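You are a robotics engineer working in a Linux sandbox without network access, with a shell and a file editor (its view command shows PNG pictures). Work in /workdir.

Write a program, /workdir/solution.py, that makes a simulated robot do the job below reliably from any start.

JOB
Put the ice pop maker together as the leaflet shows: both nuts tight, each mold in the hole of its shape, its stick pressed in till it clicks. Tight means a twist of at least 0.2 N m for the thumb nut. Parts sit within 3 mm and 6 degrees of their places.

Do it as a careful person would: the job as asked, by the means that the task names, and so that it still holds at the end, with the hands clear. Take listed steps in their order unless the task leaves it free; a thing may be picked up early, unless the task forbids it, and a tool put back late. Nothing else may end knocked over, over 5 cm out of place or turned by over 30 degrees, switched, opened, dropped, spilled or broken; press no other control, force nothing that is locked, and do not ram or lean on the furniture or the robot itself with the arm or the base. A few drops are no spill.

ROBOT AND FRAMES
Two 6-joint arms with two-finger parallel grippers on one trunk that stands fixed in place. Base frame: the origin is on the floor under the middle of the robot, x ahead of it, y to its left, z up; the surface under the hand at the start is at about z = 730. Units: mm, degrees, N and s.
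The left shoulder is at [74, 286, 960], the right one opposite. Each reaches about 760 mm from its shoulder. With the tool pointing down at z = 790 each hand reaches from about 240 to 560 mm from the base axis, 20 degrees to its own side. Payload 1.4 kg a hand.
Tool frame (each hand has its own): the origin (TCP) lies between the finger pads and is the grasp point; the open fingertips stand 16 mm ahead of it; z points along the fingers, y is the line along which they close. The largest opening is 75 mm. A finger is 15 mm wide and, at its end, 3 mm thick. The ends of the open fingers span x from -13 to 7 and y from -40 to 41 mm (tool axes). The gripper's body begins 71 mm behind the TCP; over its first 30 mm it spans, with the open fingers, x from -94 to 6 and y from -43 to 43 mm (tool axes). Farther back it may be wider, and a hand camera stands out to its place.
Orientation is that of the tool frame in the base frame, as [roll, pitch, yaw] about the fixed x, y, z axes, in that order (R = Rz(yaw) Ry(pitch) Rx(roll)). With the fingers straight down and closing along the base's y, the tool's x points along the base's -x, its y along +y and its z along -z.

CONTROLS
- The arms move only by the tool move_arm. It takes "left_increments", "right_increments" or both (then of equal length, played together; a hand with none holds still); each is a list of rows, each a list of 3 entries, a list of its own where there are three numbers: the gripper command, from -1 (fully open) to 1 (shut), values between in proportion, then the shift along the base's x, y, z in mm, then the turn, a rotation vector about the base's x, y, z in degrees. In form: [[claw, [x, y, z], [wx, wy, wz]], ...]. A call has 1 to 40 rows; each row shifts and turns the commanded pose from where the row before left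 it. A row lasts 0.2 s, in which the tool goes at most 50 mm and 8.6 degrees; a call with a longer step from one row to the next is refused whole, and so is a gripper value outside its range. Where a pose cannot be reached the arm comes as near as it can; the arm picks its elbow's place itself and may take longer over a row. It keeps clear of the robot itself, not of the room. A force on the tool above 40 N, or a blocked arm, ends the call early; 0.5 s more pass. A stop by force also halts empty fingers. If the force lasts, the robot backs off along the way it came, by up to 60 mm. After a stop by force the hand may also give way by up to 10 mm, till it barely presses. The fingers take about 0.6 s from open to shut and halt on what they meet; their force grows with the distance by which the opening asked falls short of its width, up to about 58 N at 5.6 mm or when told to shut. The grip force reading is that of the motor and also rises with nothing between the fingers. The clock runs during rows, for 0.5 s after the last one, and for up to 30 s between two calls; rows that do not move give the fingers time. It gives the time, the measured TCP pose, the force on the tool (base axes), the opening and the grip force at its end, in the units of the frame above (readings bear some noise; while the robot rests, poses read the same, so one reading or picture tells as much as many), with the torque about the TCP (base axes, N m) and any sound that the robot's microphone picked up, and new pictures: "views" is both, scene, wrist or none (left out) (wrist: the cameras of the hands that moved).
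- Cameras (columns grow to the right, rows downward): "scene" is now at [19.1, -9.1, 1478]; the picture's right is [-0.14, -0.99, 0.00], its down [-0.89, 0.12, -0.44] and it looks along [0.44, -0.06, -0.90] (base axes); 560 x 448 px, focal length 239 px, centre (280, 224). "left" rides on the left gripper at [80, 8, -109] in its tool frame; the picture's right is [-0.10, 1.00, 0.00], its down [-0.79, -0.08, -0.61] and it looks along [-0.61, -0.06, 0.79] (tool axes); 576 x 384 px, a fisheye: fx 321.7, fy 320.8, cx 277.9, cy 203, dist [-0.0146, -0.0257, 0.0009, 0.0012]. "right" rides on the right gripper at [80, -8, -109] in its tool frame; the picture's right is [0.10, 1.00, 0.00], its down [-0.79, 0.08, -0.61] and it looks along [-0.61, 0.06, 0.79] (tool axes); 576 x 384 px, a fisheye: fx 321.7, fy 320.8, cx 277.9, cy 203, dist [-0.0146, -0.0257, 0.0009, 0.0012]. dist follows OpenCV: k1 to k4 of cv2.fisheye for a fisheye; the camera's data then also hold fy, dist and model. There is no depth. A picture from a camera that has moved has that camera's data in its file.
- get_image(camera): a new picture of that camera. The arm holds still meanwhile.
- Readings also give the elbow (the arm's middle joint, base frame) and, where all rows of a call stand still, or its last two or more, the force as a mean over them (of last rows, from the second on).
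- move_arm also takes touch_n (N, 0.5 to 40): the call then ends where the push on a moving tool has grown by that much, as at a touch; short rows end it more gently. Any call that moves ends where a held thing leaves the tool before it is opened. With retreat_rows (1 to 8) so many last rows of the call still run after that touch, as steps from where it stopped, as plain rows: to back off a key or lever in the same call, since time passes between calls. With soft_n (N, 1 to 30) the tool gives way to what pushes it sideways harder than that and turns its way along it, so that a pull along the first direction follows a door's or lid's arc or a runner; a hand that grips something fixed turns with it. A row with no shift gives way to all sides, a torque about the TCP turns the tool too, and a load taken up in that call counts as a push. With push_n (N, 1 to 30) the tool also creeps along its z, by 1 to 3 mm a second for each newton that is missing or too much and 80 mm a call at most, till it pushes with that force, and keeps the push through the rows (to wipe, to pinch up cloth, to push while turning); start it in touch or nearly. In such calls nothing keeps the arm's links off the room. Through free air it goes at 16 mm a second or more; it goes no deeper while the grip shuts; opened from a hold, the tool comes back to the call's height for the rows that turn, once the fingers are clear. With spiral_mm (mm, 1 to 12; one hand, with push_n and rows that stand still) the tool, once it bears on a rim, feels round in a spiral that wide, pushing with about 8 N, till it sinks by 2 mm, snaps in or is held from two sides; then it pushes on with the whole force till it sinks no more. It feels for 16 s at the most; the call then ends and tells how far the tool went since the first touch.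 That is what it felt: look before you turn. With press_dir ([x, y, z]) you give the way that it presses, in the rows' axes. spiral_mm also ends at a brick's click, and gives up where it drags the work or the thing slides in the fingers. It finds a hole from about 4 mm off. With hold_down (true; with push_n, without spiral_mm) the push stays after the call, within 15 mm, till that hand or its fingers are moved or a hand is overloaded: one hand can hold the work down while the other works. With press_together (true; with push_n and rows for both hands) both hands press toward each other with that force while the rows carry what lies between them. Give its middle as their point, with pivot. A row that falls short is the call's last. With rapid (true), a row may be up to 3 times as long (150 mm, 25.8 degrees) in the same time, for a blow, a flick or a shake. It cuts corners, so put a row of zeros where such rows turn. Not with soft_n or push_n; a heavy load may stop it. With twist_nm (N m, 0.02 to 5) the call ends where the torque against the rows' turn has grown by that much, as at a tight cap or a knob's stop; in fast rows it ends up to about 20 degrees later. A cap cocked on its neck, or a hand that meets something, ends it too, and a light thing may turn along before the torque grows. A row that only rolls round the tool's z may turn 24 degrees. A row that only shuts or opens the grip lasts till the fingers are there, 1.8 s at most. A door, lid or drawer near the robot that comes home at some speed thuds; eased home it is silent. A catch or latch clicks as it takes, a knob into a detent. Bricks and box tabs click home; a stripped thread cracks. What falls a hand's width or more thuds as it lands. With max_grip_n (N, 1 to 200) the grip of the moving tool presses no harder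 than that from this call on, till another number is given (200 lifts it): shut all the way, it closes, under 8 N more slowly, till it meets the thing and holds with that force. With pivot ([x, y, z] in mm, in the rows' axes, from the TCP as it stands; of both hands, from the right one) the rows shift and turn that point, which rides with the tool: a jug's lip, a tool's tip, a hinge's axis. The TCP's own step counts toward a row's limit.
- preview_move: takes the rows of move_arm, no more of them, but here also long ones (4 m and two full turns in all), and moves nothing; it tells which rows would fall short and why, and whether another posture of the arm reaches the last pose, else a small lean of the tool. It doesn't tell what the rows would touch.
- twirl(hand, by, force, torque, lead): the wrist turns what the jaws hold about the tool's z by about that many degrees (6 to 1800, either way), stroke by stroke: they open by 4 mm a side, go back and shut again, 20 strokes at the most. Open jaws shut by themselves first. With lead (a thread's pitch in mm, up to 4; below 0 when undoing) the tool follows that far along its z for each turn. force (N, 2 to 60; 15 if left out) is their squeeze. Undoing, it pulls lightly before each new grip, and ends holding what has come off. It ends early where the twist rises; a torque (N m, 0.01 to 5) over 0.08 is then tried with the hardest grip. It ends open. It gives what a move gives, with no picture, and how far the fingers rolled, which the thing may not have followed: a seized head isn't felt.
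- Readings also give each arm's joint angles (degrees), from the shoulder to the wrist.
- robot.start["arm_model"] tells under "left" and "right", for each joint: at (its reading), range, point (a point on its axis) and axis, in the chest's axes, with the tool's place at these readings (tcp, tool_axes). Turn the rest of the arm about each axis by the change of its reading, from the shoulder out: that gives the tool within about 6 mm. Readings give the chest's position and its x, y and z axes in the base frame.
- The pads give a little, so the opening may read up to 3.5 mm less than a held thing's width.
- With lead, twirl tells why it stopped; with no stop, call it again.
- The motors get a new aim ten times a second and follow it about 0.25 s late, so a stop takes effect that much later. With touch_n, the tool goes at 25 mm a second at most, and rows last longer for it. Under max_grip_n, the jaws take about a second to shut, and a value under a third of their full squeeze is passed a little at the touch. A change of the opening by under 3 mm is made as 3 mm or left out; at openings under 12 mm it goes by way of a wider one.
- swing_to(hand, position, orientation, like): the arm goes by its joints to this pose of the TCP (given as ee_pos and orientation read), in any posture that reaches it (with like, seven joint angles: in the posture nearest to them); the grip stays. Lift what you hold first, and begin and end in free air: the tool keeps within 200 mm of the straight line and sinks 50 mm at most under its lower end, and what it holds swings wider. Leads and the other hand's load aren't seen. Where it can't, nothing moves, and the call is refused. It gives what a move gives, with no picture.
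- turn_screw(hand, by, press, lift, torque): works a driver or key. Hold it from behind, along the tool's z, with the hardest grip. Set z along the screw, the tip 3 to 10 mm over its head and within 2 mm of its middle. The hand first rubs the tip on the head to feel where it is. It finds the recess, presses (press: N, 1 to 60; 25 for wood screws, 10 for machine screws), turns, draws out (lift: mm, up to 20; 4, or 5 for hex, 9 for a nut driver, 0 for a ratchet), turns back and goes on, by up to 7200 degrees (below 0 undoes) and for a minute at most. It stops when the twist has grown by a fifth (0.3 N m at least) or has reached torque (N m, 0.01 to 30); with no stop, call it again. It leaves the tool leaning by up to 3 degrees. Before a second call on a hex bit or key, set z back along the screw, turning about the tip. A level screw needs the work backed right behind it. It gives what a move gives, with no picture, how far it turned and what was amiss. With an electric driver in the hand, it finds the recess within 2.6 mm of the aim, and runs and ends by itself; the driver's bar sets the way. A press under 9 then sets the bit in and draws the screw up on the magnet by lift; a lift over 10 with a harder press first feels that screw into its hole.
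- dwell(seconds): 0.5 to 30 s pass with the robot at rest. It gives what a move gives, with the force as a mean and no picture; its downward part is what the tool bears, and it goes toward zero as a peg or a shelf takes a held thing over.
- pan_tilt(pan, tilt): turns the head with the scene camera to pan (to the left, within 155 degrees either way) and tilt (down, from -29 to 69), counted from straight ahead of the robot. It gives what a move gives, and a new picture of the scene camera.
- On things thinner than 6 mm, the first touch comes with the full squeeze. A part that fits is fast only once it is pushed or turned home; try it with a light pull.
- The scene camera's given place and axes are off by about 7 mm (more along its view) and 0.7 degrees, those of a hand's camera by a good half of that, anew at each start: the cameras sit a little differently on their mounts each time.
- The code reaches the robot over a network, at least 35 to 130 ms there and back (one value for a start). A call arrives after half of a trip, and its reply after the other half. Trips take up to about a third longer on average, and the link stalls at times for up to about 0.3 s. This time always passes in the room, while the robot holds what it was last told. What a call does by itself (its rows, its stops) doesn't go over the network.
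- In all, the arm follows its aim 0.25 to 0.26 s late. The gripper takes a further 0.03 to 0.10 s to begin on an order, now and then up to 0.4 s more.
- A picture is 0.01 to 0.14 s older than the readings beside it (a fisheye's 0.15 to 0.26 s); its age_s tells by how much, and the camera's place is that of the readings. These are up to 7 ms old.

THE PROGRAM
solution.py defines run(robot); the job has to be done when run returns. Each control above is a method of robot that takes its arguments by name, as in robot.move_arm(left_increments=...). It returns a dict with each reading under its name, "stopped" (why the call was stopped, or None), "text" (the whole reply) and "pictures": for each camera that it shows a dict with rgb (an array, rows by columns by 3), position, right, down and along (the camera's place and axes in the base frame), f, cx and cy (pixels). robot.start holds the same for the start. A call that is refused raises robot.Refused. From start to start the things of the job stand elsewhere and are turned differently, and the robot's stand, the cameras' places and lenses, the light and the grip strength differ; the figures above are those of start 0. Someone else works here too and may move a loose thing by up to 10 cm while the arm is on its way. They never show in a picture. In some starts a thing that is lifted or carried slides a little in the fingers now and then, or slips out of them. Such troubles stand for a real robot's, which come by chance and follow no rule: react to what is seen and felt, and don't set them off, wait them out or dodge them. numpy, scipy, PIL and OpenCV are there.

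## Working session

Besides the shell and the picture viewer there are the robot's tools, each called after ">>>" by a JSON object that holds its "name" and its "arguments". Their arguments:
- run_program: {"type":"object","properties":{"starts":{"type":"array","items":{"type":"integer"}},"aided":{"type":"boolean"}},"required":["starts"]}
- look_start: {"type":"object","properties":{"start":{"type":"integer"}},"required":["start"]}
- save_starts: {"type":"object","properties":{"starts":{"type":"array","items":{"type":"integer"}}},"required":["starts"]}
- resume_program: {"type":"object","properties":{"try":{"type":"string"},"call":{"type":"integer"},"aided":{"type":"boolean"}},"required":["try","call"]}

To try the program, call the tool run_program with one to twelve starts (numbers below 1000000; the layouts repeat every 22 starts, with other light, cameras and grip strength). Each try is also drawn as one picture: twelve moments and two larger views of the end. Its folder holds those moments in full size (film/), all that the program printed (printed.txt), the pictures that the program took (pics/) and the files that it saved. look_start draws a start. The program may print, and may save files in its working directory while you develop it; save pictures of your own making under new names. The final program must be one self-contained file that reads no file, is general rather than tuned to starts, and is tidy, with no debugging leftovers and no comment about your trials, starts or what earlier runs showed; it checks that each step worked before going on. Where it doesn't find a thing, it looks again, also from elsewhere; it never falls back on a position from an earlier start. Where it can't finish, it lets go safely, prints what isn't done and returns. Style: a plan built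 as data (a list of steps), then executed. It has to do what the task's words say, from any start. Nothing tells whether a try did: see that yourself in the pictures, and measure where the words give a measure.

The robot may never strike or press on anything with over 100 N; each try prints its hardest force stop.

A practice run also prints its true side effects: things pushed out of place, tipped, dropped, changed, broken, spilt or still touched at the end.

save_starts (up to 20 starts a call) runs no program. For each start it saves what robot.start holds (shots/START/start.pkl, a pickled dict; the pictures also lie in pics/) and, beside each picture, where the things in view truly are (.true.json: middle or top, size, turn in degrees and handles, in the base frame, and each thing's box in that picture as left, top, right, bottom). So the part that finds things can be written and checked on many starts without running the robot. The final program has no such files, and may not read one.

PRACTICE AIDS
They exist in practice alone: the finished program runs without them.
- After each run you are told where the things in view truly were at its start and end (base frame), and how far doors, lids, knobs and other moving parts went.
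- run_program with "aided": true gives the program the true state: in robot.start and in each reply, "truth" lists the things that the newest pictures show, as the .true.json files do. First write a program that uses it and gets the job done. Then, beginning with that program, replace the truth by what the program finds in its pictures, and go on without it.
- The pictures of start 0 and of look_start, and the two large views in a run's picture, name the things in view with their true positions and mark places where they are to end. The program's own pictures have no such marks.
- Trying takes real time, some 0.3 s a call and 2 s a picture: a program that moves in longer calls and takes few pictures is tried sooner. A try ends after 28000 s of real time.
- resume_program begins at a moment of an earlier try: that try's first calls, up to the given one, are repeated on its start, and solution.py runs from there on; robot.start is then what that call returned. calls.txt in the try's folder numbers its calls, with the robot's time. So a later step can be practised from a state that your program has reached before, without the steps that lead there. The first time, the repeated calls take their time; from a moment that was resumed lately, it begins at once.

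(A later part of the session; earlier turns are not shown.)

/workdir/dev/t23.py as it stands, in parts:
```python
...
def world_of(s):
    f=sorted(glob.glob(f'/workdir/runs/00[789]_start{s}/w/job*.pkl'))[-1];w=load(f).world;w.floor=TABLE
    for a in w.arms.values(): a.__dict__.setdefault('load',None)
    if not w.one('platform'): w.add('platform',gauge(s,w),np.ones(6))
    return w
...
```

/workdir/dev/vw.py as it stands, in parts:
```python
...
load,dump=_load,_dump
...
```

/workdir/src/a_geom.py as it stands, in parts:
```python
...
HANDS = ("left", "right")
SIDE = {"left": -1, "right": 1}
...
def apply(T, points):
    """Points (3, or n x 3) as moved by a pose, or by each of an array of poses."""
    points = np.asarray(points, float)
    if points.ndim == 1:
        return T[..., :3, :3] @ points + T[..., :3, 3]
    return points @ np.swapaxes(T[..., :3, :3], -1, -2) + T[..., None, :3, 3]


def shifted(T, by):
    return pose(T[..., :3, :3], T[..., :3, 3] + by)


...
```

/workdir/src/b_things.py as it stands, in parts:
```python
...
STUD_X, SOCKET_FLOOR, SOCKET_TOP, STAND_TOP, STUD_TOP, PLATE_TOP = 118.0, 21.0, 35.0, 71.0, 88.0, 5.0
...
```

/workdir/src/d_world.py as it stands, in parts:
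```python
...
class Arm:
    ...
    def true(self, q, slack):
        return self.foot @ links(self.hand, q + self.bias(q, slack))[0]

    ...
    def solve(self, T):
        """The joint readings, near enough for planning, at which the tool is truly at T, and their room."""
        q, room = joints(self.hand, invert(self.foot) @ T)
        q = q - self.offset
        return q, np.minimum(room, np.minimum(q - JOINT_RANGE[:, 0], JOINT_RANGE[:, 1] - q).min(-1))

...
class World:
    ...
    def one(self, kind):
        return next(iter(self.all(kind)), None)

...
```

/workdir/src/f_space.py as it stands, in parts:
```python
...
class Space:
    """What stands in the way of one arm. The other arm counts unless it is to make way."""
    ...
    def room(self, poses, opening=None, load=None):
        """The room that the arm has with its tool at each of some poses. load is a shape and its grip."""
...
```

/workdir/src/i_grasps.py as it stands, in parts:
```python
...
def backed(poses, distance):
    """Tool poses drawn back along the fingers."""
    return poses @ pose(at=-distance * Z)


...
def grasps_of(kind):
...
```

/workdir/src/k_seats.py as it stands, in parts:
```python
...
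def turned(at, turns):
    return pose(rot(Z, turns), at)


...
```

```bash
cd /workdir; cat src/h_survey.py src/i_grasps.py src/j_planner.py src/k_seats.py
```

```text
# ------------------------------------------------------------------ the survey of the table

STANDING = np.array([6, 6, 0.3, 0.05, 0.05, 2])


def lattice(low, high, height, step=25):
    return block(np.arange(low[0], high[0], step), np.arange(low[1], high[1], step), (height,))


class Surveyor(Rig):
    """Finds the things on the table, and finds them again."""

    def find_furniture(self):
        world, picture = self.world, self.overview()
        finder = Finder(world, [picture])

        def find(kind, around, reach, turns=12):
            T, _, share = finder.level(kind, around, reach, turns)
            if share < 0.5:
                raise Failure(f"the {kind} is not seen")
            body = world.add(kind, T, STANDING * (1, 1, 10 if kind == "plate" else 1, 1, 1, 1))
            finder.paint(body)
            return T[:3, 3]

        base = find("base", pose(rot(Z, 90), (450, 0, TABLE)), (220, 300))
        rack = find("rack", pose(at=base + (-50, -300, 0)), 130)
        board = find("board", pose(at=base + (-50, 300, 0)), 130)
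        find("plate", pose(at=board + 20 * Z), 130)
        find("leaflet", pose(at=(rack + board) / 2 + 190 * X), 40, 5)
        world.fit([picture], world.bodies)
        world.table = np.array([rack[:2] - (190, 240), board[:2] + (200, 240)])
        return picture

    def free_of_things(self, points):
        for body in self.world.bodies:
            points = points[body.shape.distance(apply(invert(body.T), points), 5) > 4]
        return points

    def survey(self):
        world = self.world
        for hand in HANDS:
            self.open_to(hand, FULL_OPEN)
        pictures = [self.find_furniture()]
        rack, board = world.one("rack").T, world.one("board").T
        for x in (0, 95):
            world.add("stand", rack @ pose(rot(Z, 90), (x, -80, BOARD_TOP)), np.array([3, 3, 0.5, 1, 1, 2]))
        left = lattice(board[:2, 3] - (150, 170), board[:2, 3] + (140, 30), TABLE + 60)
        right = self.free_of_things(lattice(rack[:2, 3] - (205, 140), rack[:2, 3] + (140, 190), TABLE + 25))
        roof = apply(rack, np.repeat(RACK_HOLES, 4, 0) + 20 * Z)
        low, high = np.r_[120, world.table[0, 1] - 50, TABLE], np.r_[world.table[1] + 50, TABLE + 140]
        world.floor = TABLE + 125
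        pictures += self.scan("left", left, 4)
        self.park("left")
        pictures += self.scan("right", np.vstack([right, roof]), 6)
        self.collect(pictures, low, high)
        world.floor = TABLE
        if self.missing() or any(body.evidence < 200 for body in world.all("stick")):
            for body in [body for body in world.all("stick") if body.evidence < 200]:
                world.remove(body)
            pictures += self.scan("right", right, 4, pictures, near=170, flattest=78)
            self.collect(pictures, low, high)

    def missing(self):
        return [kind for kind in PARTS if len(self.world.all(kind)) < 2]

    def collect(self, pictures, low, high):
        """Adds the missing parts that the pictures show within a box."""
        world = self.world
        for picture in pictures:
            world.aim(picture)
        finder = Finder(world, pictures)
        for kind in sorted(PARTS, key=lambda kind: family(kind) != "mold"):
            while len(world.all(kind)) < 2:
                T, merit = finder.loose(kind, low, high)
                if not merit:
                    break
                body = world.add(kind, T, np.array([2, 2, 2, 2, 2, 4.0]))
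                world.fit(pictures, [body], current=False)
                finder.paint(body)
# ------------------------------------------------------------------ grasps, and the choice among them

PAD = np.array([-1.0, 0, 9])
AJAR, STAND_OFF = 9.0, 55.0


def grasp_sites(kind):
    """Where a thing can be pinched: the point, the line of closing, the width there, and a cost."""
    form = kind.split()[0]
    around = [rot(Z, a) @ X for a in range(0, 180, 30)]
    if form in FORMS:
        length, width = FORMS[form][1:3]
        sides = [(axis, length) for axis in around] if form == "round" else [(X, length), (Y, width)]
    if kind == "base":
        return [((STUD_X, 0, 32), axis, width, cost) for axis, width, cost in ((X, 21, 0), (Y, 65, 1.5))]
    if kind == "stand":
        return [((0, y, z), X, 12.2, abs(y) / 30 + (56 - z) / 60) for y in (-17, 0, 17) for z in (56, 36, 12)] + [
            ((0, 0, z), Y, 56, 0.8 + (58 - z) / 60) for z in (58, 35, 12)]
    if kind == "plate":
        return [((0, 0, z), axis, width, cost + (z - 14) / 4) for z in (14, 16)
                for axis, width, cost in ((Y, 10, 0), (X, 46, 1))]
    if kind == "nut":
        return [((0, 0, z), axis, 25, (z - 11) / 5) for z in (11, 14) for axis in around]
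    if family(kind) == "mold":
        return [((0, 0, z), axis, size - 9.2 * max(1 - z / COLLAR, 0), cost) for axis, size in sides
                for z, cost in ((83, 0), (85, 0.7), (55, 0.6), (25, 0.8))]
    return ([((0, 0, z), Y, 11, cost) for z, cost in ((82, 0), (91, 0.2), (100, 0.6))] + [((0, 0, 98), X, 21, 1.2)]
            + [((0, 0, z), axis, width, cost + (40 - z) / 40) for z in (8, 24, 40)
               for axis, width, cost in ((Y, 3, 0.4), (X, 10, 0.6))]
            + [((0, 0, CAP + 2), axis, size + 4, 1.0) for axis, size in sides[::3 if form == "round" else 1]])


def backed(poses, distance):
    """Tool poses drawn back along the fingers."""
    return poses @ pose(at=-distance * Z)


class Grasps:
    """Poses of the tool in a thing's frame, with the width between the fingers and a cost for each."""

    def __init__(self, poses, widths, costs):
        self.poses, self.widths, self.costs = poses, np.asarray(widths, float), np.asarray(costs, float)

    def __getitem__(self, which):
        return Grasps(self.poses[which], self.widths[which], self.costs[which])


@functools.lru_cache(maxsize=None)
def grasps_of(kind):
    poses, widths, costs = [], [], []
    for point, axis, width, cost in grasp_sites(kind):
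        for side, lean in itertools.product((1, -1), range(0, 360, 15)):
            along = rot(axis, lean) @ -Z
            R = np.c_[np.cross(side * axis, along), side * axis, along]
            poses.append(pose(R, point - R @ PAD))
            widths.append(width)
            costs.append(cost)
    every, thing = Grasps(np.array(poses), widths, costs), [(SHAPES[kind], np.eye(4))]
    every = every[hand_room(every.poses, every.widths + 4, thing) > 0.9]
    for distance in (8, 18, 30, 45):
        every = every[hand_room(backed(every.poses, distance), every.widths + AJAR + 5, thing) > 1.5]
    return every


def sharing(kind, T, width):
    """The room that each grasp of a thing has beside a hand that holds it with its tool at T."""
    every = grasps_of(kind)
    holder = [(shape, T @ local) for shape, local, _ in hand_pieces(width + AJAR)]
    room = hand_room(every.poses, every.widths + AJAR, holder)
    for distance in (20, STAND_OFF):
        i = np.flatnonzero(room > 2)
        if len(i):
            leaving = [(shape, backed(T, distance) @ local) for shape, local, _ in hand_pieces(width + AJAR)]
            room[i] = np.min([room[i], hand_room(backed(every.poses[i], distance), every.widths[i] + AJAR, holder),
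                              hand_room(every.poses[i], every.widths[i], leaving)], 0)
    return room


def hardship(space, stages, openings):
    """The cost of each of some ways of the tool, given as its poses at each stage; infinite if it is barred."""
    slack = np.min([space.arm.solve(poses)[1] for poses in stages], 0)
    room = np.where(slack > 4, ROOMY, 0)
    for poses in stages:
        i = np.flatnonzero(room > 1)
        if len(i):
            room[i] = np.minimum(room[i], space.room(poses[i], openings[i]))
    return np.where(room > 1, 2 * ramp(slack, 18, 4) ** 2 + 4 * ramp(room, 6, 1) ** 2, np.inf)


def best_of(costs, poses, count):
    """The cheapest few of some grasps that are not much alike."""
    costs, chosen = costs.copy(), []
    while len(chosen) < count and np.isfinite(costs.min()):
        chosen.append(costs.argmin())
        costs[norm((poses - poses[chosen[-1]])[:, :3].reshape(-1, 12) / np.tile((1, 1, 1, 50), 3)) < 0.6] += 0.7
        costs[chosen[-1]] = np.inf
    return chosen
# ------------------------------------------------------------------ planning a part's way

# A hand's hold on a part: the tool's pose in the part's frame, the width between the fingers, its cost, the
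# shifts by which the part leaves its place, and the tool's pose and opening before the fingers shut, if askew.
Hold = collections.namedtuple("Hold", "hand T width cost exit askew", defaults=[None, None])
# Where a part goes with a hold: to its "seat", onto a "shelf" to be taken anew, or "over" to the other hand.
Leg = collections.namedtuple("Leg", "hold to T next", defaults=[None])
# A part's seat: the thing that has it, the part's poses there, the length of the straight way in,
# and the angle from the upright up to which the tool can put it there.
Seat = collections.namedtuple("Seat", "parent poses lead lean")
REGRASP = 3.0


def along(shifts, step):
    """Shifts at most a step apart along a way from zero through the given shifts."""
    corners = np.vstack([np.zeros(3), shifts])
    return np.vstack([np.linspace(a, b, 1 + max(1, math.ceil(norm(b - a) / step)))[1:]
                      for a, b in zip(corners, corners[1:])])


class Planner:
    """Finds the holds by which a part gets from where it is to a seat."""

    def __init__(self, world, body):
        self.world, self.body, self.every = world, body, grasps_of(body.kind)
        self.spaces = {hand: Space(world, hand, [body], alone=True) for hand in HANDS}
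        self.sharing = {}

    def free(self, poses):
        return self.spaces["left"].piece_room(self.body.shape, poses)

    def exits(self):
        """Ways by which the part gets clear of what is around it: straight up, or else sideways first."""
        T = self.body.T
        heights = np.arange(5, 125, 5.0)
        room = self.free(shifted(T, heights[:, None] * Z))
        stuck = T[2, 2] > 0.97 and family(self.body.kind) in ("stick", "stand", "mold", "nut", "plate")
        if stuck or room.min() > -1.2:
            clear = np.flatnonzero((np.minimum.accumulate(room[::-1])[::-1] >= min(room.max(), 12) - 2) & (heights > 20))
            yield 0.0, [heights[clear[0] if len(clear) else -1] * Z]
            if stuck:
                return
        ways = [[lift * Z, lift * Z + length * way, (lift + 50) * Z + length * way]
                for lift in (3, 9, 17) for length in (15, 30, 50, 75, 105, 135) for way in rot(Z, range(0, 360, 15)) @ X]
        steps = [along(way, 7) for way in ways]
        rooms = np.split(self.free(shifted(T, np.vstack(steps))), np.cumsum([len(each) for each in steps]))
        costs = np.array([0.5 + norm(way[1]) / 80 + 0.15 * ramp(room, 5, -1).sum() + 9 * ramp(room[-1], 6, 0)
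                          if room.min() > -1.2 else np.inf for way, room in zip(ways, rooms)])
        for _ in range(4):
            best = costs.argmin()
            if costs[best] < 8:
                yield costs[best], ways[best]
            costs[[angle(way[1] * (1, 1, 0), ways[best][1] * (1, 1, 0)) < 35 for way in ways]] = np.inf

    def takings(self, hand, grasps, openings, exits):
        """The cost of taking the part with each of some grasps, and the way out that goes with it."""
        space, poses = self.spaces[hand], self.body.T @ grasps.poses
        reaching = hardship(space, [backed(poses, distance) for distance in (0, 15, 32, STAND_OFF)], openings)
        i, costs = np.flatnonzero(np.isfinite(reaching)), np.full((len(exits), len(poses)), np.inf)
        for k, (cost, way) in enumerate(exits if len(i) else ()):
            leaving = hardship(space, [shifted(poses[i], by) for by in along(way, 22)], grasps.widths[i])
            costs[k, i] = cost + np.maximum(reaching[i], leaving) + grasps.costs[i] + 0.4 * (1 + poses[i, 2, 2])
        return costs.min(0), [exits[k][1] for k in costs.argmin(0)]

    def squeezes(self, hand, exits):
        """Holds for a cramped place: the fingers come in askew, and turn the part as they shut."""
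        every, space, body = self.every, self.spaces[hand], self.body
        limits = np.array([2, 4, 2, 22, 8, 22, 8.0])
        near = np.flatnonzero((body.T @ every.poses)[:, 2, 2] < 0.1)
        index, changes = CHANCE.choice(near, 2500), CHANCE.uniform(-1, 1, (2500, 7)) * limits

        def tools(index, changes):
            R = Rotation.from_rotvec(changes[:, 3:6], degrees=True).as_matrix()
            return every.poses[index] @ pose(R, PAD + changes[:, :3] - R @ PAD), every.widths[index] + 13 + changes[:, 6]

        for _ in range(6):
            poses, openings = tools(index, changes)
            room = np.minimum(space.arm.solve(body.T @ poses)[1] / 2, 6) - 20 * (openings > FULL_OPEN)
            for distance in (0, 18, 45):
                i = np.flatnonzero(room > np.percentile(room, 50 if distance else 0) - 1e-6) if distance else np.flatnonzero(room > 0)
                room[np.setdiff1d(np.arange(len(room)), i)] -= 5
                if len(i):
                    back = backed(poses[i], distance)
                    own = 1.5 * hand_room(back, openings[i], [(body.shape, np.eye(4))])
                    room[i] = np.min([room[i], own, space.room(body.T @ back, openings[i])], 0)
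            best = np.argsort(norm(changes[:, 3:6:2]) / 20 + every.costs[index] - room)
            best = best[np.sort(np.unique(index[best], return_index=True)[1])][:40]
            index, changes = np.repeat(index[best], 12), np.repeat(changes[best], 12, 0)
            steps = CHANCE.normal(size=changes.shape) * limits / 4 * (np.arange(len(index)) % 12 > 0)[:, None]
            changes = np.clip(changes + steps, -limits, limits)
        index, changes = index[::12], changes[::12]
        poses, openings = tools(index, changes)
        extra = np.where(hand_room(poses, openings, [(body.shape, np.eye(4))]) > 1, 1 + norm(changes[:, 3:6:2]) / 15, np.inf)
        costs, ways = self.takings(hand, Grasps(poses, every.widths[index], every.costs[index] + extra), openings, exits)
        return [Hold(hand, every.poses[index[i]], every.widths[index[i]], costs[i], ways[i], (poses[i], openings[i]))
                for i in best_of(costs, poses, 6)]

    def seatings(self, hand, grasps, seat):
        """The cost of seating the part with each of some grasps, and the best of the seat's poses for each."""
        poses = (seat.parent.T @ seat.poses)[:, None] @ grasps.poses
        lean = np.arccos((-poses[..., 2, 2]).clip(-1, 1)) / RAD
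        costs, which = np.full(lean.shape, np.inf), np.nonzero(lean < seat.lean)
        if len(which[0]):
            poses = poses[which]
            stages = [poses, backed(poses, 20), backed(poses, 45)]
            stages += [shifted(poses, by) for by in along([(seat.lead + 15) * Z], 30)]
            costs[which] = hardship(self.spaces[hand], stages, grasps.widths[which[1]] + AJAR) + (lean[which] / 40) ** 2
        return costs.min(0) + grasps.costs, seat.poses[costs.argmin(0)]

    def holds(self, hand, costs, count, exits=None):
        every = self.every
        return [Hold(hand, every.poses[i], every.widths[i], costs[i], exits and exits[i])
                for i in best_of(costs, every.poses, count)]

    def first_holds(self, exits):
        holds = []
        for hand in HANDS:
            costs, ways = self.takings(hand, self.every, self.every.widths + AJAR, exits)
            holds += self.holds(hand, costs, 10, ways)
        if min([hold.cost for hold in holds] + [9]) > exits[0][0] + 2.5:
            holds += [hold for hand in HANDS for hold in self.squeezes(hand, exits)]
        return holds

    def crowding(self, hold):
        """The cost of each grasp while another hand has this hold."""
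        key = hold.T.tobytes()
        if key not in self.sharing:
            room = sharing(self.body.kind, hold.T, hold.width)
            self.sharing[key] = np.where(room > 3, 3 * ramp(room, 16, 3) ** 2, np.inf)
        return self.sharing[key]

    def meeting(self, giver, taker):
        """A pose of the part in the air at which two hands can both hold it."""
        R = Rotation.random(5000, CHANCE).as_matrix()
        poses = pose(R, CHANCE.uniform((310, -130, 880), (470, 130, 1060), (len(R), 3)) - R @ self.body.shape.centre)
        slack = np.min([self.world.arms[hold.hand].solve(backed(poses @ hold.T, distance))[1]
                        for hold in (giver, taker) for distance in (0, STAND_OFF)], 0)
        order = np.argsort(poses[:, 2, 3] / 100 + 3 * ramp(slack, 30, 8) + 99 * (slack < 8))[:60]
        poses = poses[order[slack[order] > 8]]
        for hold, distance in itertools.product((giver, taker), (0, STAND_OFF)):
            if len(poses):
                load = (self.body.shape, invert(hold.T)) if distance == 0 else None
                poses = poses[self.spaces[hold.hand].room(backed(poses @ hold.T, distance), hold.width + 20, load) > 20]
        for T in poses[:12]:
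            arms = [self.world.arms[hold.hand] for hold in (giver, taker)]
            space = Space(self.world, taker.hand, self.world.bodies, alone=True)
            space.add_arm(arms[0], T @ giver.T, giver.width + AJAR)
            ends = np.array([backed(T @ taker.T, distance) for distance in (0, STAND_OFF)])
            balls = [arm.balls(arm.solve(T @ hold.T)[0]) for arm, hold in zip(arms, (giver, taker))]
            if space.room(ends, taker.width + AJAR).min() > 2 and cdist(*balls).min() > 2 * ARM_BALL + 25:
                return T
        return None

    def shelves(self):
        """Poses at which the part can stand free on the table, a board or the rack."""
        world, count = self.world, 1500
        rack, board = world.one("rack").T, world.one("board").T
        spots = [apply(T, CHANCE.uniform((*low, z), (*high, z), (count // 4, 3))) for T, low, high, z in (
            (rack, (-160, 150), (200, 500), 0), (board, (-120, -115), (120, 115), BOARD_TOP),
            (rack, (-120, -110), (120, 110), BOARD_TOP), (rack, (-88, 2), (88, 103), RACK_TOP))]
        if self.body.kind == "nut":
            spots.append(apply(world.one("plate").T, np.repeat(block((-70, 70), (0,), (PLATE_TOP,)), 30, 0)))
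        spots = np.vstack(spots)
        poses = pose(rot(Z, CHANCE.uniform(0, 360, len(spots))), spots)
        poses = poses[self.free(shifted(poses, 15 * Z)) > 13.5]
        return poses[(self.free(shifted(poses, 30 * Z)) > 25) & (self.free(shifted(poses, 90 * Z)) > 25)]

    def shelf(self, giver, taker):
        """A pose at which the part can be put down with one hold and taken up with another."""
        poses, costs = self.shelves, 0
        for hold in (giver, taker) if len(poses) else ():
            tools = poses @ hold.T
            stages = [tools, backed(tools, 25), backed(tools, STAND_OFF), shifted(tools, 40 * Z)]
            own = hardship(self.spaces[hold.hand], stages, np.full(len(poses), hold.width + 20))
            poses, costs = poses[np.isfinite(own)], (costs + own)[np.isfinite(own)]
            if not len(poses):
                break
        return poses[costs.argmin()] if len(poses) else None

    def chains(self, firsts, seat):
        """Orders of holds that may lead to the seat: cost, holds, and how each passes to the next."""
        every, stands = self.every, family(self.body.kind) in ("mold", "nut")
        floor = Shape("wood", [slab(900, 900, -50, 0)], step=900)
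        seating = {hand: self.seatings(hand, every, seat)[0] for hand in HANDS}
        lasts = [hold for hand in HANDS for hold in self.holds(hand, seating[hand], 8)]
        for first in firsts:
            taker = OTHER[first.hand]
            for last in self.holds(taker, seating[taker] + self.crowding(first), 4):
                yield first.cost + REGRASP + last.cost, (first, last), "over"
            upright = stands and hand_room(first.T[None], first.width + AJAR, [(floor, np.eye(4))])[0] > 1.5
            for last in lasts:
                if upright:
                    yield first.cost + REGRASP - 0.5 + last.cost, (first, last), "shelf"
                if last.hand == first.hand:
                    for middle in self.holds(taker, every.costs + self.crowding(first) + self.crowding(last), 2):
                        yield first.cost + 2 * REGRASP + middle.cost + last.cost, (first, middle, last), "over"

    def leg(self, seat, held=None):
        """The next leg of the part's way to the seat, from where it lies or with the hold that it is in."""
        if held:
            return self.best_leg([held], seat)
        exits = self.exits()
        tried = list(itertools.islice(exits, 1))
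        leg = tried and self.best_leg(self.first_holds(tried), seat)
        if not leg:
            tried += list(exits)
            leg = tried and self.best_leg(self.first_holds(tried), seat)
        return leg or None

    def best_leg(self, firsts, seat):
        cost, leg = np.inf, None
        for hand in HANDS:
            own = [hold for hold in firsts if hold.hand == hand]
            if own:
                grasps = Grasps(np.array([hold.T for hold in own]), *zip(*(hold[2:4] for hold in own)))
                costs, poses = self.seatings(hand, grasps, seat)
                if costs.min() < cost:
                    cost, leg = costs.min(), Leg(own[costs.argmin()], "seat", poses[costs.argmin()])
        if not firsts or cost < min(hold.cost for hold in firsts) + REGRASP:
            return leg
        for total, holds, how in sorted(self.chains(firsts, seat), key=lambda chain: chain[0])[:40]:
            if total > cost:
                break
            stations = [(self.meeting if how == "over" else self.shelf)(*pair) for pair in zip(holds, holds[1:])]
            if all(T is not None for T in stations):
                return Leg(holds[0], how, stations[0], holds[1])
        return leg
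# ------------------------------------------------------------------ where the parts belong


def turned(at, turns):
    return pose(rot(Z, turns), at)


def socket_seat(world, end):
    return Seat(world.one("base"), turned((end * STUD_X, 0, SOCKET_FLOOR), (0, 180)), SOCKET_TOP - SOCKET_FLOOR, 50)


def plate_seat(world):
    return Seat(world.one("base"), turned((0, 0, SOCKET_FLOOR + STAND_TOP), (0, 180)), STUD_TOP - STAND_TOP, 50)


def stud_seat(stand):
    return Seat(stand, turned((0, 0, STUD_TOP - 3), range(0, 360, 30)), 3, 4)


def hole_seat(world, form, at):
    turns = range(0, 360, {"round": 30, "square": 90, "flat": 180}[form])
    return Seat(world.one("plate"), turned(at + (PLATE_TOP - COLLAR) * Z, turns), COLLAR, 62)


def mouth_seat(world, mold):
    """A stick's seat in a mold, with its handle along the plate."""
    form, lengthwise = mold.kind.split()[0], azimuth(mold.T[:3, :3].T @ world.one("plate").T[:3, 0])
    turn_by = lengthwise if form == "round" else 90 * round(lengthwise / 90)
    return Seat(mold, turned((MOLD_TOP - CAP) * Z, (turn_by, turn_by + 180)), CAP, 62)
```

```bash
cd /workdir; cat src/l_handling.py dev/hooks.py dev/x2.py dev/build.py dev/vw.py dev/sh.py dev/fake.py dev/t23.py
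```

```text
# ------------------------------------------------------------------ taking, carrying and letting go

GRIP_FORCE = {"base": 50, "stand": 50, "plate": 200, "nut": 40, "mold": 25, "stick": 50}
IN_HAND = np.array([1.2, 0.5, 1.2, 1.5, 3, 1.5])


class Handler(Surveyor):
    """Takes things and moves them."""

    def confirm(self, body, hand):
        """Looks at a thing that is about to be taken, and makes sure that it is where it was."""
        pictures = self.look(hand)
        if body.support < 0.5:
            self.world.loosen([body], np.array([3, 3, 2, 3, 3, 4.0]))
            self.world.fit(pictures, [body])
        if body.evidence > 15 and body.support < 0.45:
            raise Failure(f"the {body.kind} is not where it was")

    def widest(self, body, hand, local, least):
        """The widest opening from the least up with which the fingers have room on their way in."""
        openings = np.minimum(least + np.array([14, 9, 4, 0]), FULL_OPEN)
        space = Space(self.world, hand, [body])
        room = np.min([space.room(np.tile(backed(body.T @ local, distance), (4, 1, 1)), openings)
                       for distance in (0, 15, 32, STAND_OFF)], 0)
        return openings[np.minimum(room, (openings - least) / 2 + 4.5).argmax()]

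    def reach(self, body, hold):
        """Brings the open fingers round a thing."""
        hand, (local, least) = hold.hand, hold.askew or (hold.T, hold.width + AJAR)
        self.open_to(hand, self.widest(body, hand, local, least))
        self.travel(hand, backed(body.T @ local, STAND_OFF))
        before = body.T
        self.confirm(body, hand)
        if norm(gap(before, body.T)[0]) > 8:
            raise Failure(f"the {body.kind} has moved")
        self.slide(hand, backed(body.T @ local, 22))
        self.settle(hand, backed(body.T @ local, 20), 1.0, 1.0, 1)
        self.slide(hand, body.T @ local, pace=5)
        self.settle(hand, body.T @ local, 0.8, 1.0, 2)
        if norm(gap(self.arms[hand].T, body.T @ local)[0]) > 3:
            raise Failure(f"the {hand} hand does not get to the {body.kind}")

    def shut(self, body, hold):
        arm = self.arms[hold.hand]
        self.open_to(hold.hand, 0, max_grip_n=GRIP_FORCE[family(body.kind)])
        if not -5 < arm.opening - hold.width < 3:
            raise Failure(f"the {body.kind} is not between the fingers")

    def note_held(self, body, hold):
        arm = self.arms[hold.hand]
        self.world.put(body, arm.T @ invert(hold.T), IN_HAND * (2 if hold.askew else 1), arm, arm.T[:3, :3], apply(arm.T, PAD))

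    def take(self, body, hold):
        hand, arm = hold.hand, self.arms[hold.hand]
        self.reach(body, hold)
        self.shut(body, hold)
        self.note_held(body, hold)
        start = arm.T
        for by in hold.exit:
            self.slide(hand, shifted(start, by), pace=8, rest=0)
        self.look(hand)

    def let_go(self, hand, spread):
        """Opens the fingers and draws them back; the thing may shift by about spread."""
        arm = self.arms[hand]
        body = arm.load
        T = body.T
        self.open_to(hand, min(arm.opening + AJAR + 2, FULL_OPEN))
        self.world.put(body, T, spread)
        self.slide(hand, backed(arm.T, 45), pace=8)

    def pull_base(self, by):
        """Slides the base along the table, with a hand at each socket."""
        base, every, holds = self.world.one("base"), grasps_of("base"), {}
        for hand in HANDS:
            end = min(turned(np.zeros(3), (0, 180)), key=lambda end: SIDE[hand] * apply(base.T @ end, STUD_X * X)[1])
            poses = base.T @ end @ every.poses
            stages = [poses, backed(poses, STAND_OFF), shifted(poses, by / 2), shifted(poses, by), backed(shifted(poses, by), 45)]
            costs = hardship(Space(self.world, hand, [base], alone=True), stages, every.widths + AJAR) + every.costs
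            best = (costs + 1 + poses[:, 2, 2]).argmin()
            if not np.isfinite(costs[best]):
                raise Failure(f"the {hand} hand cannot reach the base")
            holds[hand] = Hold(hand, end @ every.poses[best], every.widths[best], 0)
        for hold in holds.values():
            self.reach(base, hold)
        for hold in holds.values():
            self.shut(base, hold)
        count, starts = math.ceil(norm(by) / 6), {hand: self.arms[hand].T for hand in HANDS}
        self.play({hand: [self.aim_for(hand, shifted(starts[hand], by * min(k / count, 1))) for k in range(1, count + 3)]
                   for hand in HANDS})
        gone = np.mean([self.arms[hand].T[:3, 3] - starts[hand][:3, 3] for hand in HANDS], 0)
        self.world.put(base, shifted(base.T, gone * (1, 1, 0)), np.array([2, 2, 0.3, 0.1, 0.1, 1]))
        for hand, hold in holds.items():
            self.open_to(hand, hold.width + AJAR + 2)
        for hand in HANDS:
            self.slide(hand, backed(self.arms[hand].T, STAND_OFF))
        self.look(*HANDS)
# ---- development hooks (not part of the final program)
import pickle as _pickle, time as _time, io as _io, os as _os, traceback as _tb
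np.set_printoptions(precision=2,suppress=True,linewidth=170)
_NAMED={**{'S:'+k:v for k,v in SHAPES.items()}}
class _P(_pickle.Pickler):
    def persistent_id(s,o):
        if isinstance(o,type) and globals().get(o.__name__) is o and o.__module__==World.__module__: return 'C:'+o.__name__
        if isinstance(o,Shape): return [k for k,v in _NAMED.items() if v is o][0]
        if isinstance(o,_Robot): return 'R'
    def reducer_override(s,o):
        t=type(o)
        if globals().get(t.__name__) is t and t.__module__==World.__module__ and not isinstance(o,(Shape,tuple)):
            return object.__new__,(t,),o.__dict__
        return NotImplemented
class _U(_pickle.Unpickler):
    def persistent_load(s,k): return None if k=='R' else globals()[k[2:]] if k[0]=='C' else _NAMED[k]
def _dump(o,f): _P(open(f,'wb')).dump(o)
def _load(f): return _U(open(f,'rb')).load()
class _Robot:
    def __init__(s,r,n=0):
        s.r=r;s.start=r.start;s.Refused=r.Refused;s.n=n;s.f=open('log.pkl','wb');s.put('start',{},r.start);s.t=0
    def put(s,name,k,o):
        o=dict(o);o['pictures']={c:dict(p,rgb=cv2.imencode('.png',p['rgb'])[1]) for c,p in (o.get('pictures') or {}).items()}
        _pickle.dump((s.n,name,k,o),s.f);s.f.flush()
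    def __getattr__(s,name):
        def f(**k):
            o=getattr(s.r,name)(**k);s.n+=1;s.put(name,k,o);s.t=o.get('time',s.t)
            if o.get('stopped'): print(f'  [{s.n}] stopped:',o['stopped'])
            for key in o:
                if 'out of reach' in key: print(f'  [{s.n}]',key,o[key])
            return o
        return f
def brief(b): return f'{b.kind} {b.centre.round(1)} z{b.T[:3,2].round(2)} x{b.T[:3,0].round(2)} sup {b.support:.2f}/{b.evidence:.0f}'
def overlay(w,c,sc=1.5,crop=None):
    im=cv2.resize(c.rgb[...,::-1].clip(0,255).astype(np.uint8),None,fx=sc,fy=sc,interpolation=cv2.INTER_CUBIC)
    for b in w.bodies:
        e=Edges(c,b.shape,b.T,[(o.shape,o.T) for o in w.bodies if o is not b])
        for u,k in zip((c.pixels(apply(b.T,b.shape.points[e.index]))+.5)*sc-.5,e.by_colour): cv2.circle(im,tuple((u*16).astype(int).tolist()),14,(255,0,255) if k else (0,0,0),-1,cv2.LINE_AA,4)
    if crop is not None: im=im[int(crop[1]*sc):int(crop[3]*sc),int(crop[0]*sc):int(crop[2]*sc)]
    return im[::-1,::-1].copy() if c.name!='scene' else im
_look=Rig.look
def _look2(self,*hands,**k):
    _os.makedirs('w',exist_ok=True)
    pics=self.snap(*hands);_dump((self.world,k),f'w/{self.robot.n}_before.pkl')
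    snap=self.snap;self.snap=lambda *h:pics
    try: r=_look(self,*hands,**k)
    finally: del self.snap
    _dump(self.world,f'w/{self.robot.n}.pkl')
    return r
Rig.look=_look2
def checkpoint(job,tag=''):
    _os.makedirs('w',exist_ok=True);_dump(job,f'w/job{job.robot.n}.pkl');print(f'== [{job.robot.n}] t={job.robot.t} cpu={_time.process_time():.0f} {tag}')
def resumed(robot,folder,n):
    job=_load(f'/workdir/runs/{folder}/w/job{n}.pkl');job.robot=_Robot(robot,n);return job
def rep(job,h,tag=''):
    o=job.reply;a=job.arms[h];s,r=gap(a.reading,job.aims[h])
    print(f'[{job.robot.n}]',tag,h,'T',a.T[:3,3],'lag',s,r,'F',o[h+'_wrist_force'],o[h+'_torque'],'w',o[h+'_gripper_width'],o[h+'_grip_force'])
import sys as _sys
def quiet():
    _sys.stdout=open('out.txt','w',buffering=1)
def say(*a): print(*a);print(*a,file=_sys.__stdout__ if False else _OUT)
_OUT=_sys.stdout
def guarded(f):
    def run(robot):
        global _OUT
        _OUT=_sys.stdout;quiet()
        try: f(robot)
        except Exception: say(_tb.format_exc()[-900:])
        finally: _sys.stdout=_OUT
    return run
@guarded
def run(robot):
    job=Handler(_Robot(robot));w=job.world
    job.survey();checkpoint(job,'survey');say('missing',job.missing())
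    for b in w.bodies: print(brief(b))
    base=w.one('base')
    job.pull_base(np.array([430-base.T[0,3],0,0]));say(brief(base));checkpoint(job,'pulled')
    job.park('left')
    b=w.all('stand')[0];seat=socket_seat(w,-1 if base.T[1,0]>0 else 1)
    leg=Planner(w,b).leg(seat);job.take(b,leg.hold);h=leg.hold.hand;a=job.arms[h];rep(job,h,'taken');print(brief(b),gap(invert(leg.hold.T),b.grip))
    tool=lambda up:shifted(base.T@leg.T,up*Z)@invert(b.grip)
    job.travel(h,tool(26));job.look(h);checkpoint(job,'hover')
    def err(tag,up): print(tag,'err',*gap(tool(up),a.T),end=' ');rep(job,h)
    for k in range(6): err('settle',20);job.slide(h,tool(20))
    job.look(h)
    for d in ((1,0,0),(0,1,0),(0,0,0),(0,-.5,0),(0,0,0)):
        for k in range(3): job.slide(h,shifted(tool(20),d));err(f'step{d}',20)
    job.look(h)
    for up in (17,14,11,8,5,2,0,-2,-4,-6):
        T=tool(up)
        if up<=0: job.play({h:[shifted(job.aims[h],-2*Z)]*3})
        else: job.slide(h,T,pace=2)
        err(f'down{up}',0)
    job.look(h);checkpoint(job,'in')
    job.play({h:[shifted(job.aims[h],6*Z)]*2});rep(job,h)
    job.let_go(h,np.array([1,1,1,1,1,1.]));job.look(h);say(brief(b),apply(invert(base.T),b.T[:3,3]))
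import glob,sys
src='\n\n'.join(open(f).read() for f in sorted(glob.glob('/workdir/src/*.py')))
if len(sys.argv)>1: src+='\n\n'+open('/workdir/dev/hooks.py').read()+'\n\n'+open(sys.argv[1]).read()
open('/workdir/solution.py','w').write(src)
exec(open("/workdir/dev/lib.py").read())
exec(compile(open('/workdir/dev/hooks.py').read(),'hooks','exec'))
load,dump=_load,_dump
def oldlog(run):
    L=pickle.load(open(f'/workdir/runs/{run}/log.pkl','rb'))
    for i in range(1,len(L)):
        for k,v in L[i-1][2].items():
            if k!='pictures': L[i][2].setdefault(k,v)
    return [l[2] for l in L]
def folder(run): return sorted(glob.glob(f'/workdir/runs/{run}'))[-1]
def log(run):
    f=open(folder(run)+'/log.pkl','rb');L={}
    while True:
        try: n,name,k,o=pickle.load(f)
        except Exception: return L
        L[n]=dict(o,name=name,args=k)
def decoded(p): return dict(p,rgb=cv2.imdecode(p['rgb'],1))
def seen(run,n,L=None,before=False):
    L=L or log(run);w=load(f'{folder(run)}/w/{n}_before.pkl')[0] if before else load(f'{folder(run)}/w/{n}.pkl')
    return w,[w.picture(h,decoded(p)) for h,p in L[n]['pictures'].items()]
__all__=[k for k in globals() if k[:2]!='__']
# sh.py RUN scale [raw] calls... -> v/a.png
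from vw import *
run,sc=sys.argv[1],float(sys.argv[2]);L=log(run);ims=[];args=sys.argv[3:];raw='raw' in args;crop=None;cols=None
for a in args:
    if a=='raw': continue
    if a[0]=='c': x0,y0,x1,y1=map(int,a[1:].split(','));crop=(576-x1,384-y1,576-x0,384-y0);continue
    if a[0]=='n': cols=int(a[1:]);continue
    for n in ([n for n in L if L[n]['pictures'] and int(a.split('-')[0])<=n<=int(a.split('-')[-1])]):
        if os.path.exists(f'{folder(run)}/w/{n}.pkl'):
            w,pics=seen(run,n,L)
        else: w=World(L[n]);pics=[w.picture(h,decoded(p)) for h,p in L[n]['pictures'].items()]
        if raw: w.bodies=[]
        for c in pics:
            im=overlay(w,c,sc,crop)[:int(384*sc)].copy();cv2.putText(im,f'{n}{c.name[0]}',(5,20),0,.7,(0,255,255),2);ims.append(im)
cv2.imwrite('/workdir/v/a.png',grid(ims,cols or max(1,min(len(ims),1750//ims[0].shape[1]))))
# a kinematic stand-in for the robot, for dry runs of motion code (pictures are those of the start)
from vw import *
class Fake:
    class Refused(Exception): pass
    def __init__(s,n):
        s.start=pickle.load(open(f'/workdir/shots/{n}/start.pkl','rb'));s.o=dict(s.start);s.T={h:read_pose(s.o,h) for h in HANDS};s.rows=0
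    def reply(s,pics):
        for h in HANDS: s.o[h+'_ee_pos']=s.T[h][:3,3].tolist();s.o[h+'_orientation']=Rotation.from_matrix(s.T[h][:3,:3]).as_euler('xyz',degrees=True).tolist()
        P={}
        for h in pics:
            p=dict(s.start['pictures'][h])
            if h!='scene':
                C=s.T[h]@invert(read_pose(s.start,h))@Picture(h,p).T;p.update(position=C[:3,3],right=C[:3,0],down=C[:3,1],along=C[:3,2],rgb=p['rgb']*0+90)
            P[h]=p
        return dict(s.o,pictures=P,stopped=None,time=s.rows*.2)
    def pan_tilt(s,**k): return s.reply(['scene'])
    def move_arm(s,views=None,**k):
        hs=[h for h in HANDS if h+'_increments' in k]
        for h in hs:
            for c,d,w in k[h+'_increments']:
                assert norm(d)<=50 and norm(w)<=8.6,(d,w)
                s.T[h]=pose(turn(w)@s.T[h][:3,:3],s.T[h][:3,3]+d);s.rows+=1;assert joints(h,s.T[h])[1]>-1,joints(h,s.T[h]);s.o[h+'_gripper_width']=(1-c)*37.5
        return s.reply(hs if views else [])
__all__=[k for k in globals() if k[:2]!='__']
# plan every step of a surveyed layout, teleporting the parts
from t25 import *
def world_of(s):
    f=sorted(glob.glob(f'/workdir/runs/00[789]_start{s}/w/job*.pkl'))[-1];w=load(f).world;w.floor=TABLE
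    for a in w.arms.values(): a.__dict__.setdefault('load',None)
    if not w.one('platform'): w.add('platform',gauge(s,w),np.ones(6))
    return w
def tilt(T): return round(math.degrees(math.acos(np.clip(-T[2,2],-1,1))))
def go(w,b,seat):
    t=time.time();held=None;txt=''
    for k in range(5):
        leg=Planner(w,b).leg(seat,held)
        if leg is None: txt+=' NONE';break
        h=leg.hold;txt+=f' {h.hand[0].upper()}(w{h.width:.0f} z{apply(h.T,PAD)[2]:.0f} t{tilt(b.T@h.T)} c{h.cost:.1f}{" askew" if h.askew else ""}{" side" if h.exit and len(h.exit)>1 else ""})>{leg.to}'
        if leg.to=='seat': b.T=seat.parent.T@leg.T;txt+=f' t{tilt(b.T@h.T)}';break
        b.T=leg.T;held=leg.next._replace(cost=0) if leg.to=='over' else None
    else: txt+=' LOOP'
    if 'NONE' in txt or 'LOOP' in txt: b.T=seat.parent.T@seat.poses[0]
    if V or 'NONE' in txt or 'LOOP' in txt or txt.count('>')>1: print(f'  {b.kind:12} {time.time()-t:4.1f}s{txt}')
V='v' in sys.argv
if __name__=='__main__':
  for s in [a for a in sys.argv[1:] if a!='v']:
    w=world_of(s);base=w.one('base');base.T[0,3]=min(base.T[0,3],max(w.one("rack").T[0,3]-70,430));print(s,base.T[:2,3])
    st=w.all('stand')
    for b,e in zip(st,(1,-1)): go(w,b,socket_seat(w,e))
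    go(w,w.one('plate'),plate_seat(w))
    for b,s in zip(w.all('nut'),st): go(w,b,stud_seat(s));b.T[2,3]-=9
    for f in FORMS:
        for b,at in zip(w.all(f+' mold'),[a for g,a in HOLES if g==f]): go(w,b,hole_seat(w,f,at))
    for f in FORMS:
        for b,m in zip(w.all(f+' stick'),w.all(f+' mold')): go(w,b,mouth_seat(w,m))
__all__=[k for k in globals() if k[:2]!='__']
```

View /workdir/start0/pics/000_scene.png

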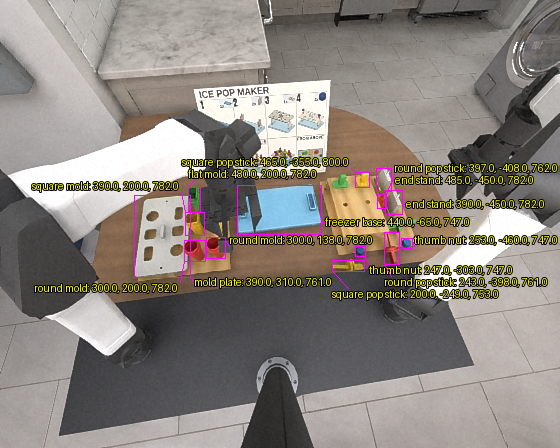

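```bash
cd /workdir/dev; cat > t28.py <<'E'
from t23 import *
for s in sys.argv[1:]:
    w=world_of(s);base=w.one('base');by=np.array([430-base.T[0,3],0,0]);every=grasps_of('base')
    print(s,base.T[:3,3],len(every.poses))
    for hand in HANDS:
        end = min(turned(np.zeros(3), (0, 180)), key=lambda end: SIDE[hand] * apply(base.T @ end, STUD_X * X)[1])
        poses = base.T @ end @ every.poses
        sp=Space(w,hand,[base],alone=True)
        for i,T in enumerate(poses):
            st=np.array([T,backed(T,55),shifted(T,by/2),shifted(T,by),backed(shifted(T,by),45)])
            print(hand,T[:3,3].round(),T[:3,2].round(2),every.widths[i],sp.arm.solve(st)[1].round(),sp.room(st,every.widths[i]+9).round())
E
python3 t28.py 9
```

```text
9 [543.51 -64.5  730.06] 24
left [543.  54. 771.] [-0. -0. -1.] 21.0 [-58. -64. -16.  29.  21.] [21. 27.  8.  8. 25.]
left [545.  54. 771.] [-0.26 -0.   -0.97] 21.0 [-108. -126.  -62.  -20.  -31.] [21. 27.  9.  4. 24.]
left [547.  54. 770.] [-0.5  -0.   -0.87] 21.0 [-159. -187. -107.  -61.  -80.] [21. 27. 17.  4. 21.]
left [535.  54. 763.] [ 0.97  0.   -0.26] 21.0 [26. 22. 20. 15. 15.] [-37. -22. -37. -37. -25.]
left [535.  54. 766.] [ 0.87  0.   -0.5 ] 21.0 [54. 42. 41. 30. 23.] [-1. 13. -1. -1. 22.]
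left [540.  54. 770.] [ 0.26 -0.   -0.97] 21.0 [ 2.  7. 39. 52. 46.] [21. 27.  8. 11. 27.]
left [545.  54. 771.] [-0. -0. -1.] 21.0 [-37. -37. -33. -29. -29.] [ 8. 27.  8. 14. 27.]
left [547.  54. 770.] [-0.26 -0.   -0.97] 21.0 [-43. -60. -37. -33. -34.] [14. 27.  8.  8. 23.]
left [552.  54. 766.] [-0.87 -0.   -0.5 ] 21.0 [-194. -242. -140.  -91. -123.] [-4. -5. -1. -1. 21.]
left [552.  54. 763.] [-0.97 -0.   -0.26] 21.0 [-237. -293. -180. -128. -166.] [-37. -23. -37. -37. -25.]
left [540.  54. 770.] [ 0.5  -0.   -0.87] 21.0 [-35. -33. -31. -25. -22.] [ 2. 14.  8. 14. 27.]
left [542.  54. 771.] [ 0.26 -0.   -0.97] 21.0 [-35. -34. -31. -26. -25.] [ 4. 21.  7. 14. 27.]
left [544.  53. 771.] [-0. -0. -1.] 65.0 [ -2. -18.   3.  -0.  -0.] [-8. 22. -1. -8. 15.]
left [544.  55. 771.] [-0.   -0.26 -0.97] 65.0 [ 9. 11.  7.  4.  6.] [-15.   7. -15. -16.  -2.]
left [544.  57. 770.] [-0.   -0.5  -0.87] 65.0 [12. 16. 10.  8. 11.] [-14.  -9. -16. -17. -11.]
left [544.  59. 769.] [-0.   -0.71 -0.71] 65.0 [13. 19. 12.  9. 15.] [-23. -16. -31. -26. -15.]
left [544.  50. 770.] [-0.    0.26 -0.97] 65.0 [-35. -47.  -3.  -6.  -8.] [ 3. 27.  9.  1. 27.]
left [544.  55. 771.] [-0. -0. -1.] 65.0 [-43. -49.  11.  31.  24.] [25. 27. 25. 25. 27.]
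left [544.  57. 770.] [-0.   -0.26 -0.97] 65.0 [-18. -20.  35.  47.  40.] [11. 25.  9.  9. 23.]
left [544.  62. 766.] [-0.   -0.87 -0.5 ] 65.0 [29. 27. 29. 30. 28.] [-13.  -9. -16. -17. -14.]
left [544.  62. 763.] [ 0.   -0.97 -0.26] 65.0 [14. 12. 15. 16. 12.] [-43. -23. -37. -44. -25.]
left [544.  63. 761.] [ 0. -1.  0.] 65.0 [ 4. -2.  5. -4. -0.] [-68. -68. -68. -68. -68.]
left [544.  50. 770.] [-0.    0.5  -0.87] 65.0 [-102. -121.  -64.  -30.  -45.] [25. 27. 25. 25. 27.]
left [544.  52. 771.] [-0.    0.26 -0.97] 65.0 [-71. -83. -33.  12.   0.] [25. 27. 25. 25. 27.]
right [ 545. -182.  771.] [-0. -0. -1.] 21.0 [-49. -49. -47. -44. -45.] [23. 27. 24. 24. 27.]
right [ 542. -182.  771.] [ 0.26 -0.   -0.97] 21.0 [-48. -48. -46. -42. -41.] [14. 27. 14. 14. 27.]
right [ 540. -182.  770.] [ 0.5  -0.   -0.87] 21.0 [-48. -47. -45. -41. -39.] [14. 14. 14. 14. 27.]
right [ 553. -182.  763.] [-0.97 -0.   -0.26] 21.0 [-184. -239. -128.  -77. -114.] [-37. -23. -37. -37. -25.]
right [ 552. -182.  766.] [-0.87 -0.   -0.5 ] 21.0 [-143. -191.  -90.  -58.  -74.] [-4. -5. -1. -1. 14.]
right [ 547. -182.  771.] [-0.26 -0.   -0.97] 21.0 [-51. -52. -50. -48. -48.] [17. 27. 18. 19. 27.]
right [ 543. -182.  771.] [-0. -0. -1.] 21.0 [ -6. -20.  33.  43.  36.] [23. 27. 23. 24. 27.]
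right [ 540. -182.  771.] [ 0.26 -0.   -0.97] 21.0 [44. 43. 59. 50. 49.] [19. 27. 20. 18. 27.]
right [ 535. -182.  766.] [ 0.87  0.   -0.5 ] 21.0 [33. 21. 19.  7. -1.] [-1. 14. -1. -1. 22.]
right [ 535. -182.  764.] [ 0.97  0.   -0.26] 21.0 [  8.   1.  -3. -15. -22.] [-36. -22. -36. -36. -25.]
right [ 547. -182.  770.] [-0.5  -0.   -0.87] 21.0 [-111. -138.  -60.  -18.  -34.] [14. 27. 14. 14. 14.]
right [ 545. -182.  771.] [-0.26 -0.   -0.97] 21.0 [-62. -79. -16.  20.  10.] [14. 27. 14. 14. 27.]
right [ 544. -181.  771.] [-0. -0. -1.] 65.0 [19. 19. 18. 16. 17.] [-10.  19. -10. -10.  11.]
right [ 544. -184.  771.] [-0.    0.26 -0.97] 65.0 [24. 26. 24. 23. 25.] [-14.  -4. -15. -15.  -5.]
right [ 544. -186.  770.] [-0.    0.5  -0.87] 65.0 [29. 29. 29. 29. 34.] [-15. -11. -30. -26. -16.]
right [ 544. -188.  769.] [-0.    0.71 -0.71] 65.0 [34. 25. 35. 36. 43.] [-30. -16. -35. -28. -15.]
right [ 544. -179.  771.] [-0.   -0.26 -0.97] 65.0 [13. 12. 11.  9.  7.] [ 6. 27.  6.  6. 27.]
right [ 544. -183.  771.] [-0. -0. -1.] 65.0 [26. 16. 39. 47. 39.] [13. 27. 13. 13. 27.]
right [ 544. -186.  771.] [-0.    0.26 -0.97] 65.0 [34. 25. 41. 43. 42.] [ -9.  27. -10.  -9.  27.]
right [ 544. -191.  766.] [-0.    0.87 -0.5 ] 65.0 [22. 11. 22. 21.  9.] [-12. -16. -23. -21. -16.]
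right [ 544. -191.  763.] [-0.    0.97 -0.26] 65.0 [  7. -12.   5.   2. -16.] [-37. -22. -41. -37. -25.]
right [ 544. -191.  761.] [-0.  1. -0.] 65.0 [-63. -63. -63. -63. -63.] [-68. -68. -68. -68. -68.]
right [ 544. -179.  770.] [-0.   -0.5  -0.87] 65.0 [-27. -41.  16.  26.  17.] [25. 27. 25. 25. 27.]
right [ 544. -181.  771.] [-0.   -0.26 -0.97] 65.0 [  8. -17.  29.  38.  30.] [25. 27. 25. 25. 27.]
```

```bash
cd /workdir/dev; cat t25.py | head -30; python3 - <<'E'
import json,glob
for s in range(22):
    t=json.load(open(glob.glob(f'/workdir/shots/{s}/pics/*scene.true.json')[0]))
    if s==0: print(str(t)[:600])
    L=t if isinstance(t,list) else t.get('things',t)
    out=[]
    for o in L:
        if o['name'] in('freezer base','end stand','mold plate'): out.append((o['name'][:5],[round(v) for v in (o.get('middle') or o.get('top'))][:2],o.get('turn')))
    print(s,out)
E
```

```text
from vw import *
import json
def gauge(s,w):
    tr=json.load(open(f'/workdir/shots/{s}/pics/000_scene.true.json'))['things'];A=[];B=[]
    for t in tr:
        if t['name'] in('end stand','mold plate','flat mold'):
            k={'end stand':'stand','mold plate':'plate','flat mold':'flat mold'}[t['name']];c=np.array(t['centre']);b=min(w.all(k),key=lambda b:norm(b.centre-c));A.append(c[:2]);B.append(b.centre[:2])
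    A=np.array(A);B=np.array(B);a=A-A.mean(0);b=B-B.mean(0);th=math.degrees(math.atan2((a[:,0]*b[:,1]-a[:,1]*b[:,0]).sum(),(a*b).sum()))
    R=rot(Z,th);return pose(R,np.r_[B.mean(0),0]-R@np.r_[A.mean(0),0])
def views():
  for s in (0,1,2,4,5,6,7,8,10,11):
    run=f'008_start{s}';L=log(run);W=load(glob.glob(folder(run)+'/w/job*')[0]).world;G=gauge(s,W)
    for n in L:
        if os.path.exists(f'{folder(run)}/w/{n}.pkl'):
            w,(c,)=seen(run,n,L);W.aim(c);c.T=invert(G)@c.T
            P=block((163,),np.linspace(-420,420,60),(800,872));k=c.shows(c.pixels(P),norm(P-c.T[:3,3])).sum()
            if k>25: yield s,n,c,k
if __name__=='__main__':
    V=sorted(views(),key=lambda v:-v[3]);print([(v[0],v[1],v[3]) for v in V]);ims=[]
    for s,n,c,k in V[:6]:
        im=c.rgb[...,::-1].clip(0,255);im=(255*(im/255)**.6).astype(np.uint8).copy()
        for p in c.pixels(PLATFORM.points[:400]) : 
            if abs(p).max()<999: cv2.circle(im,tuple(p.round().astype(int).tolist()),2,(255,0,255),-1)
        ims.append(im[::-1,::-1])
    cv2.imwrite('v/a.png',grid(ims,3))
__all__=[k for k in globals() if k[:2]!='__']
{'time_s': 0.0, 'things': [{'name': 'freezer base', 'centre': [440.0, -65.0, 747.0], 'size': [280.0, 160.0, 35.0], 'yaw': -90.0, 'tilt': 0, 'foot_top_z': [730.0, 765.0], 'box': [237, 185, 321, 234]}, {'name': 'end stand', 'centre': [390.0, -450.0, 782.0], 'size': [12.0, 56.0, 88.0], 'yaw': -90.0, 'tilt': 0, 'foot_top_z': [738.0, 826.0], 'box': [385, 190, 402, 214]}, {'name': 'end stand', 'centre': [485.0, -450.0, 782.0], 'size': [12.0, 56.0, 88.0], 'yaw': -90.0, 'tilt': 0, 'foot_top_z': [738.0, 826.0], 'box': [376, 168, 391, 191]}, {'name': 'mold plate', 'centre': [390.0, 310.0, 761.0], 'size'Traceback (most recent call last):
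  File "<stdin>", line 8, in <module>
TypeError: 'NoneType' object is not iterable
```

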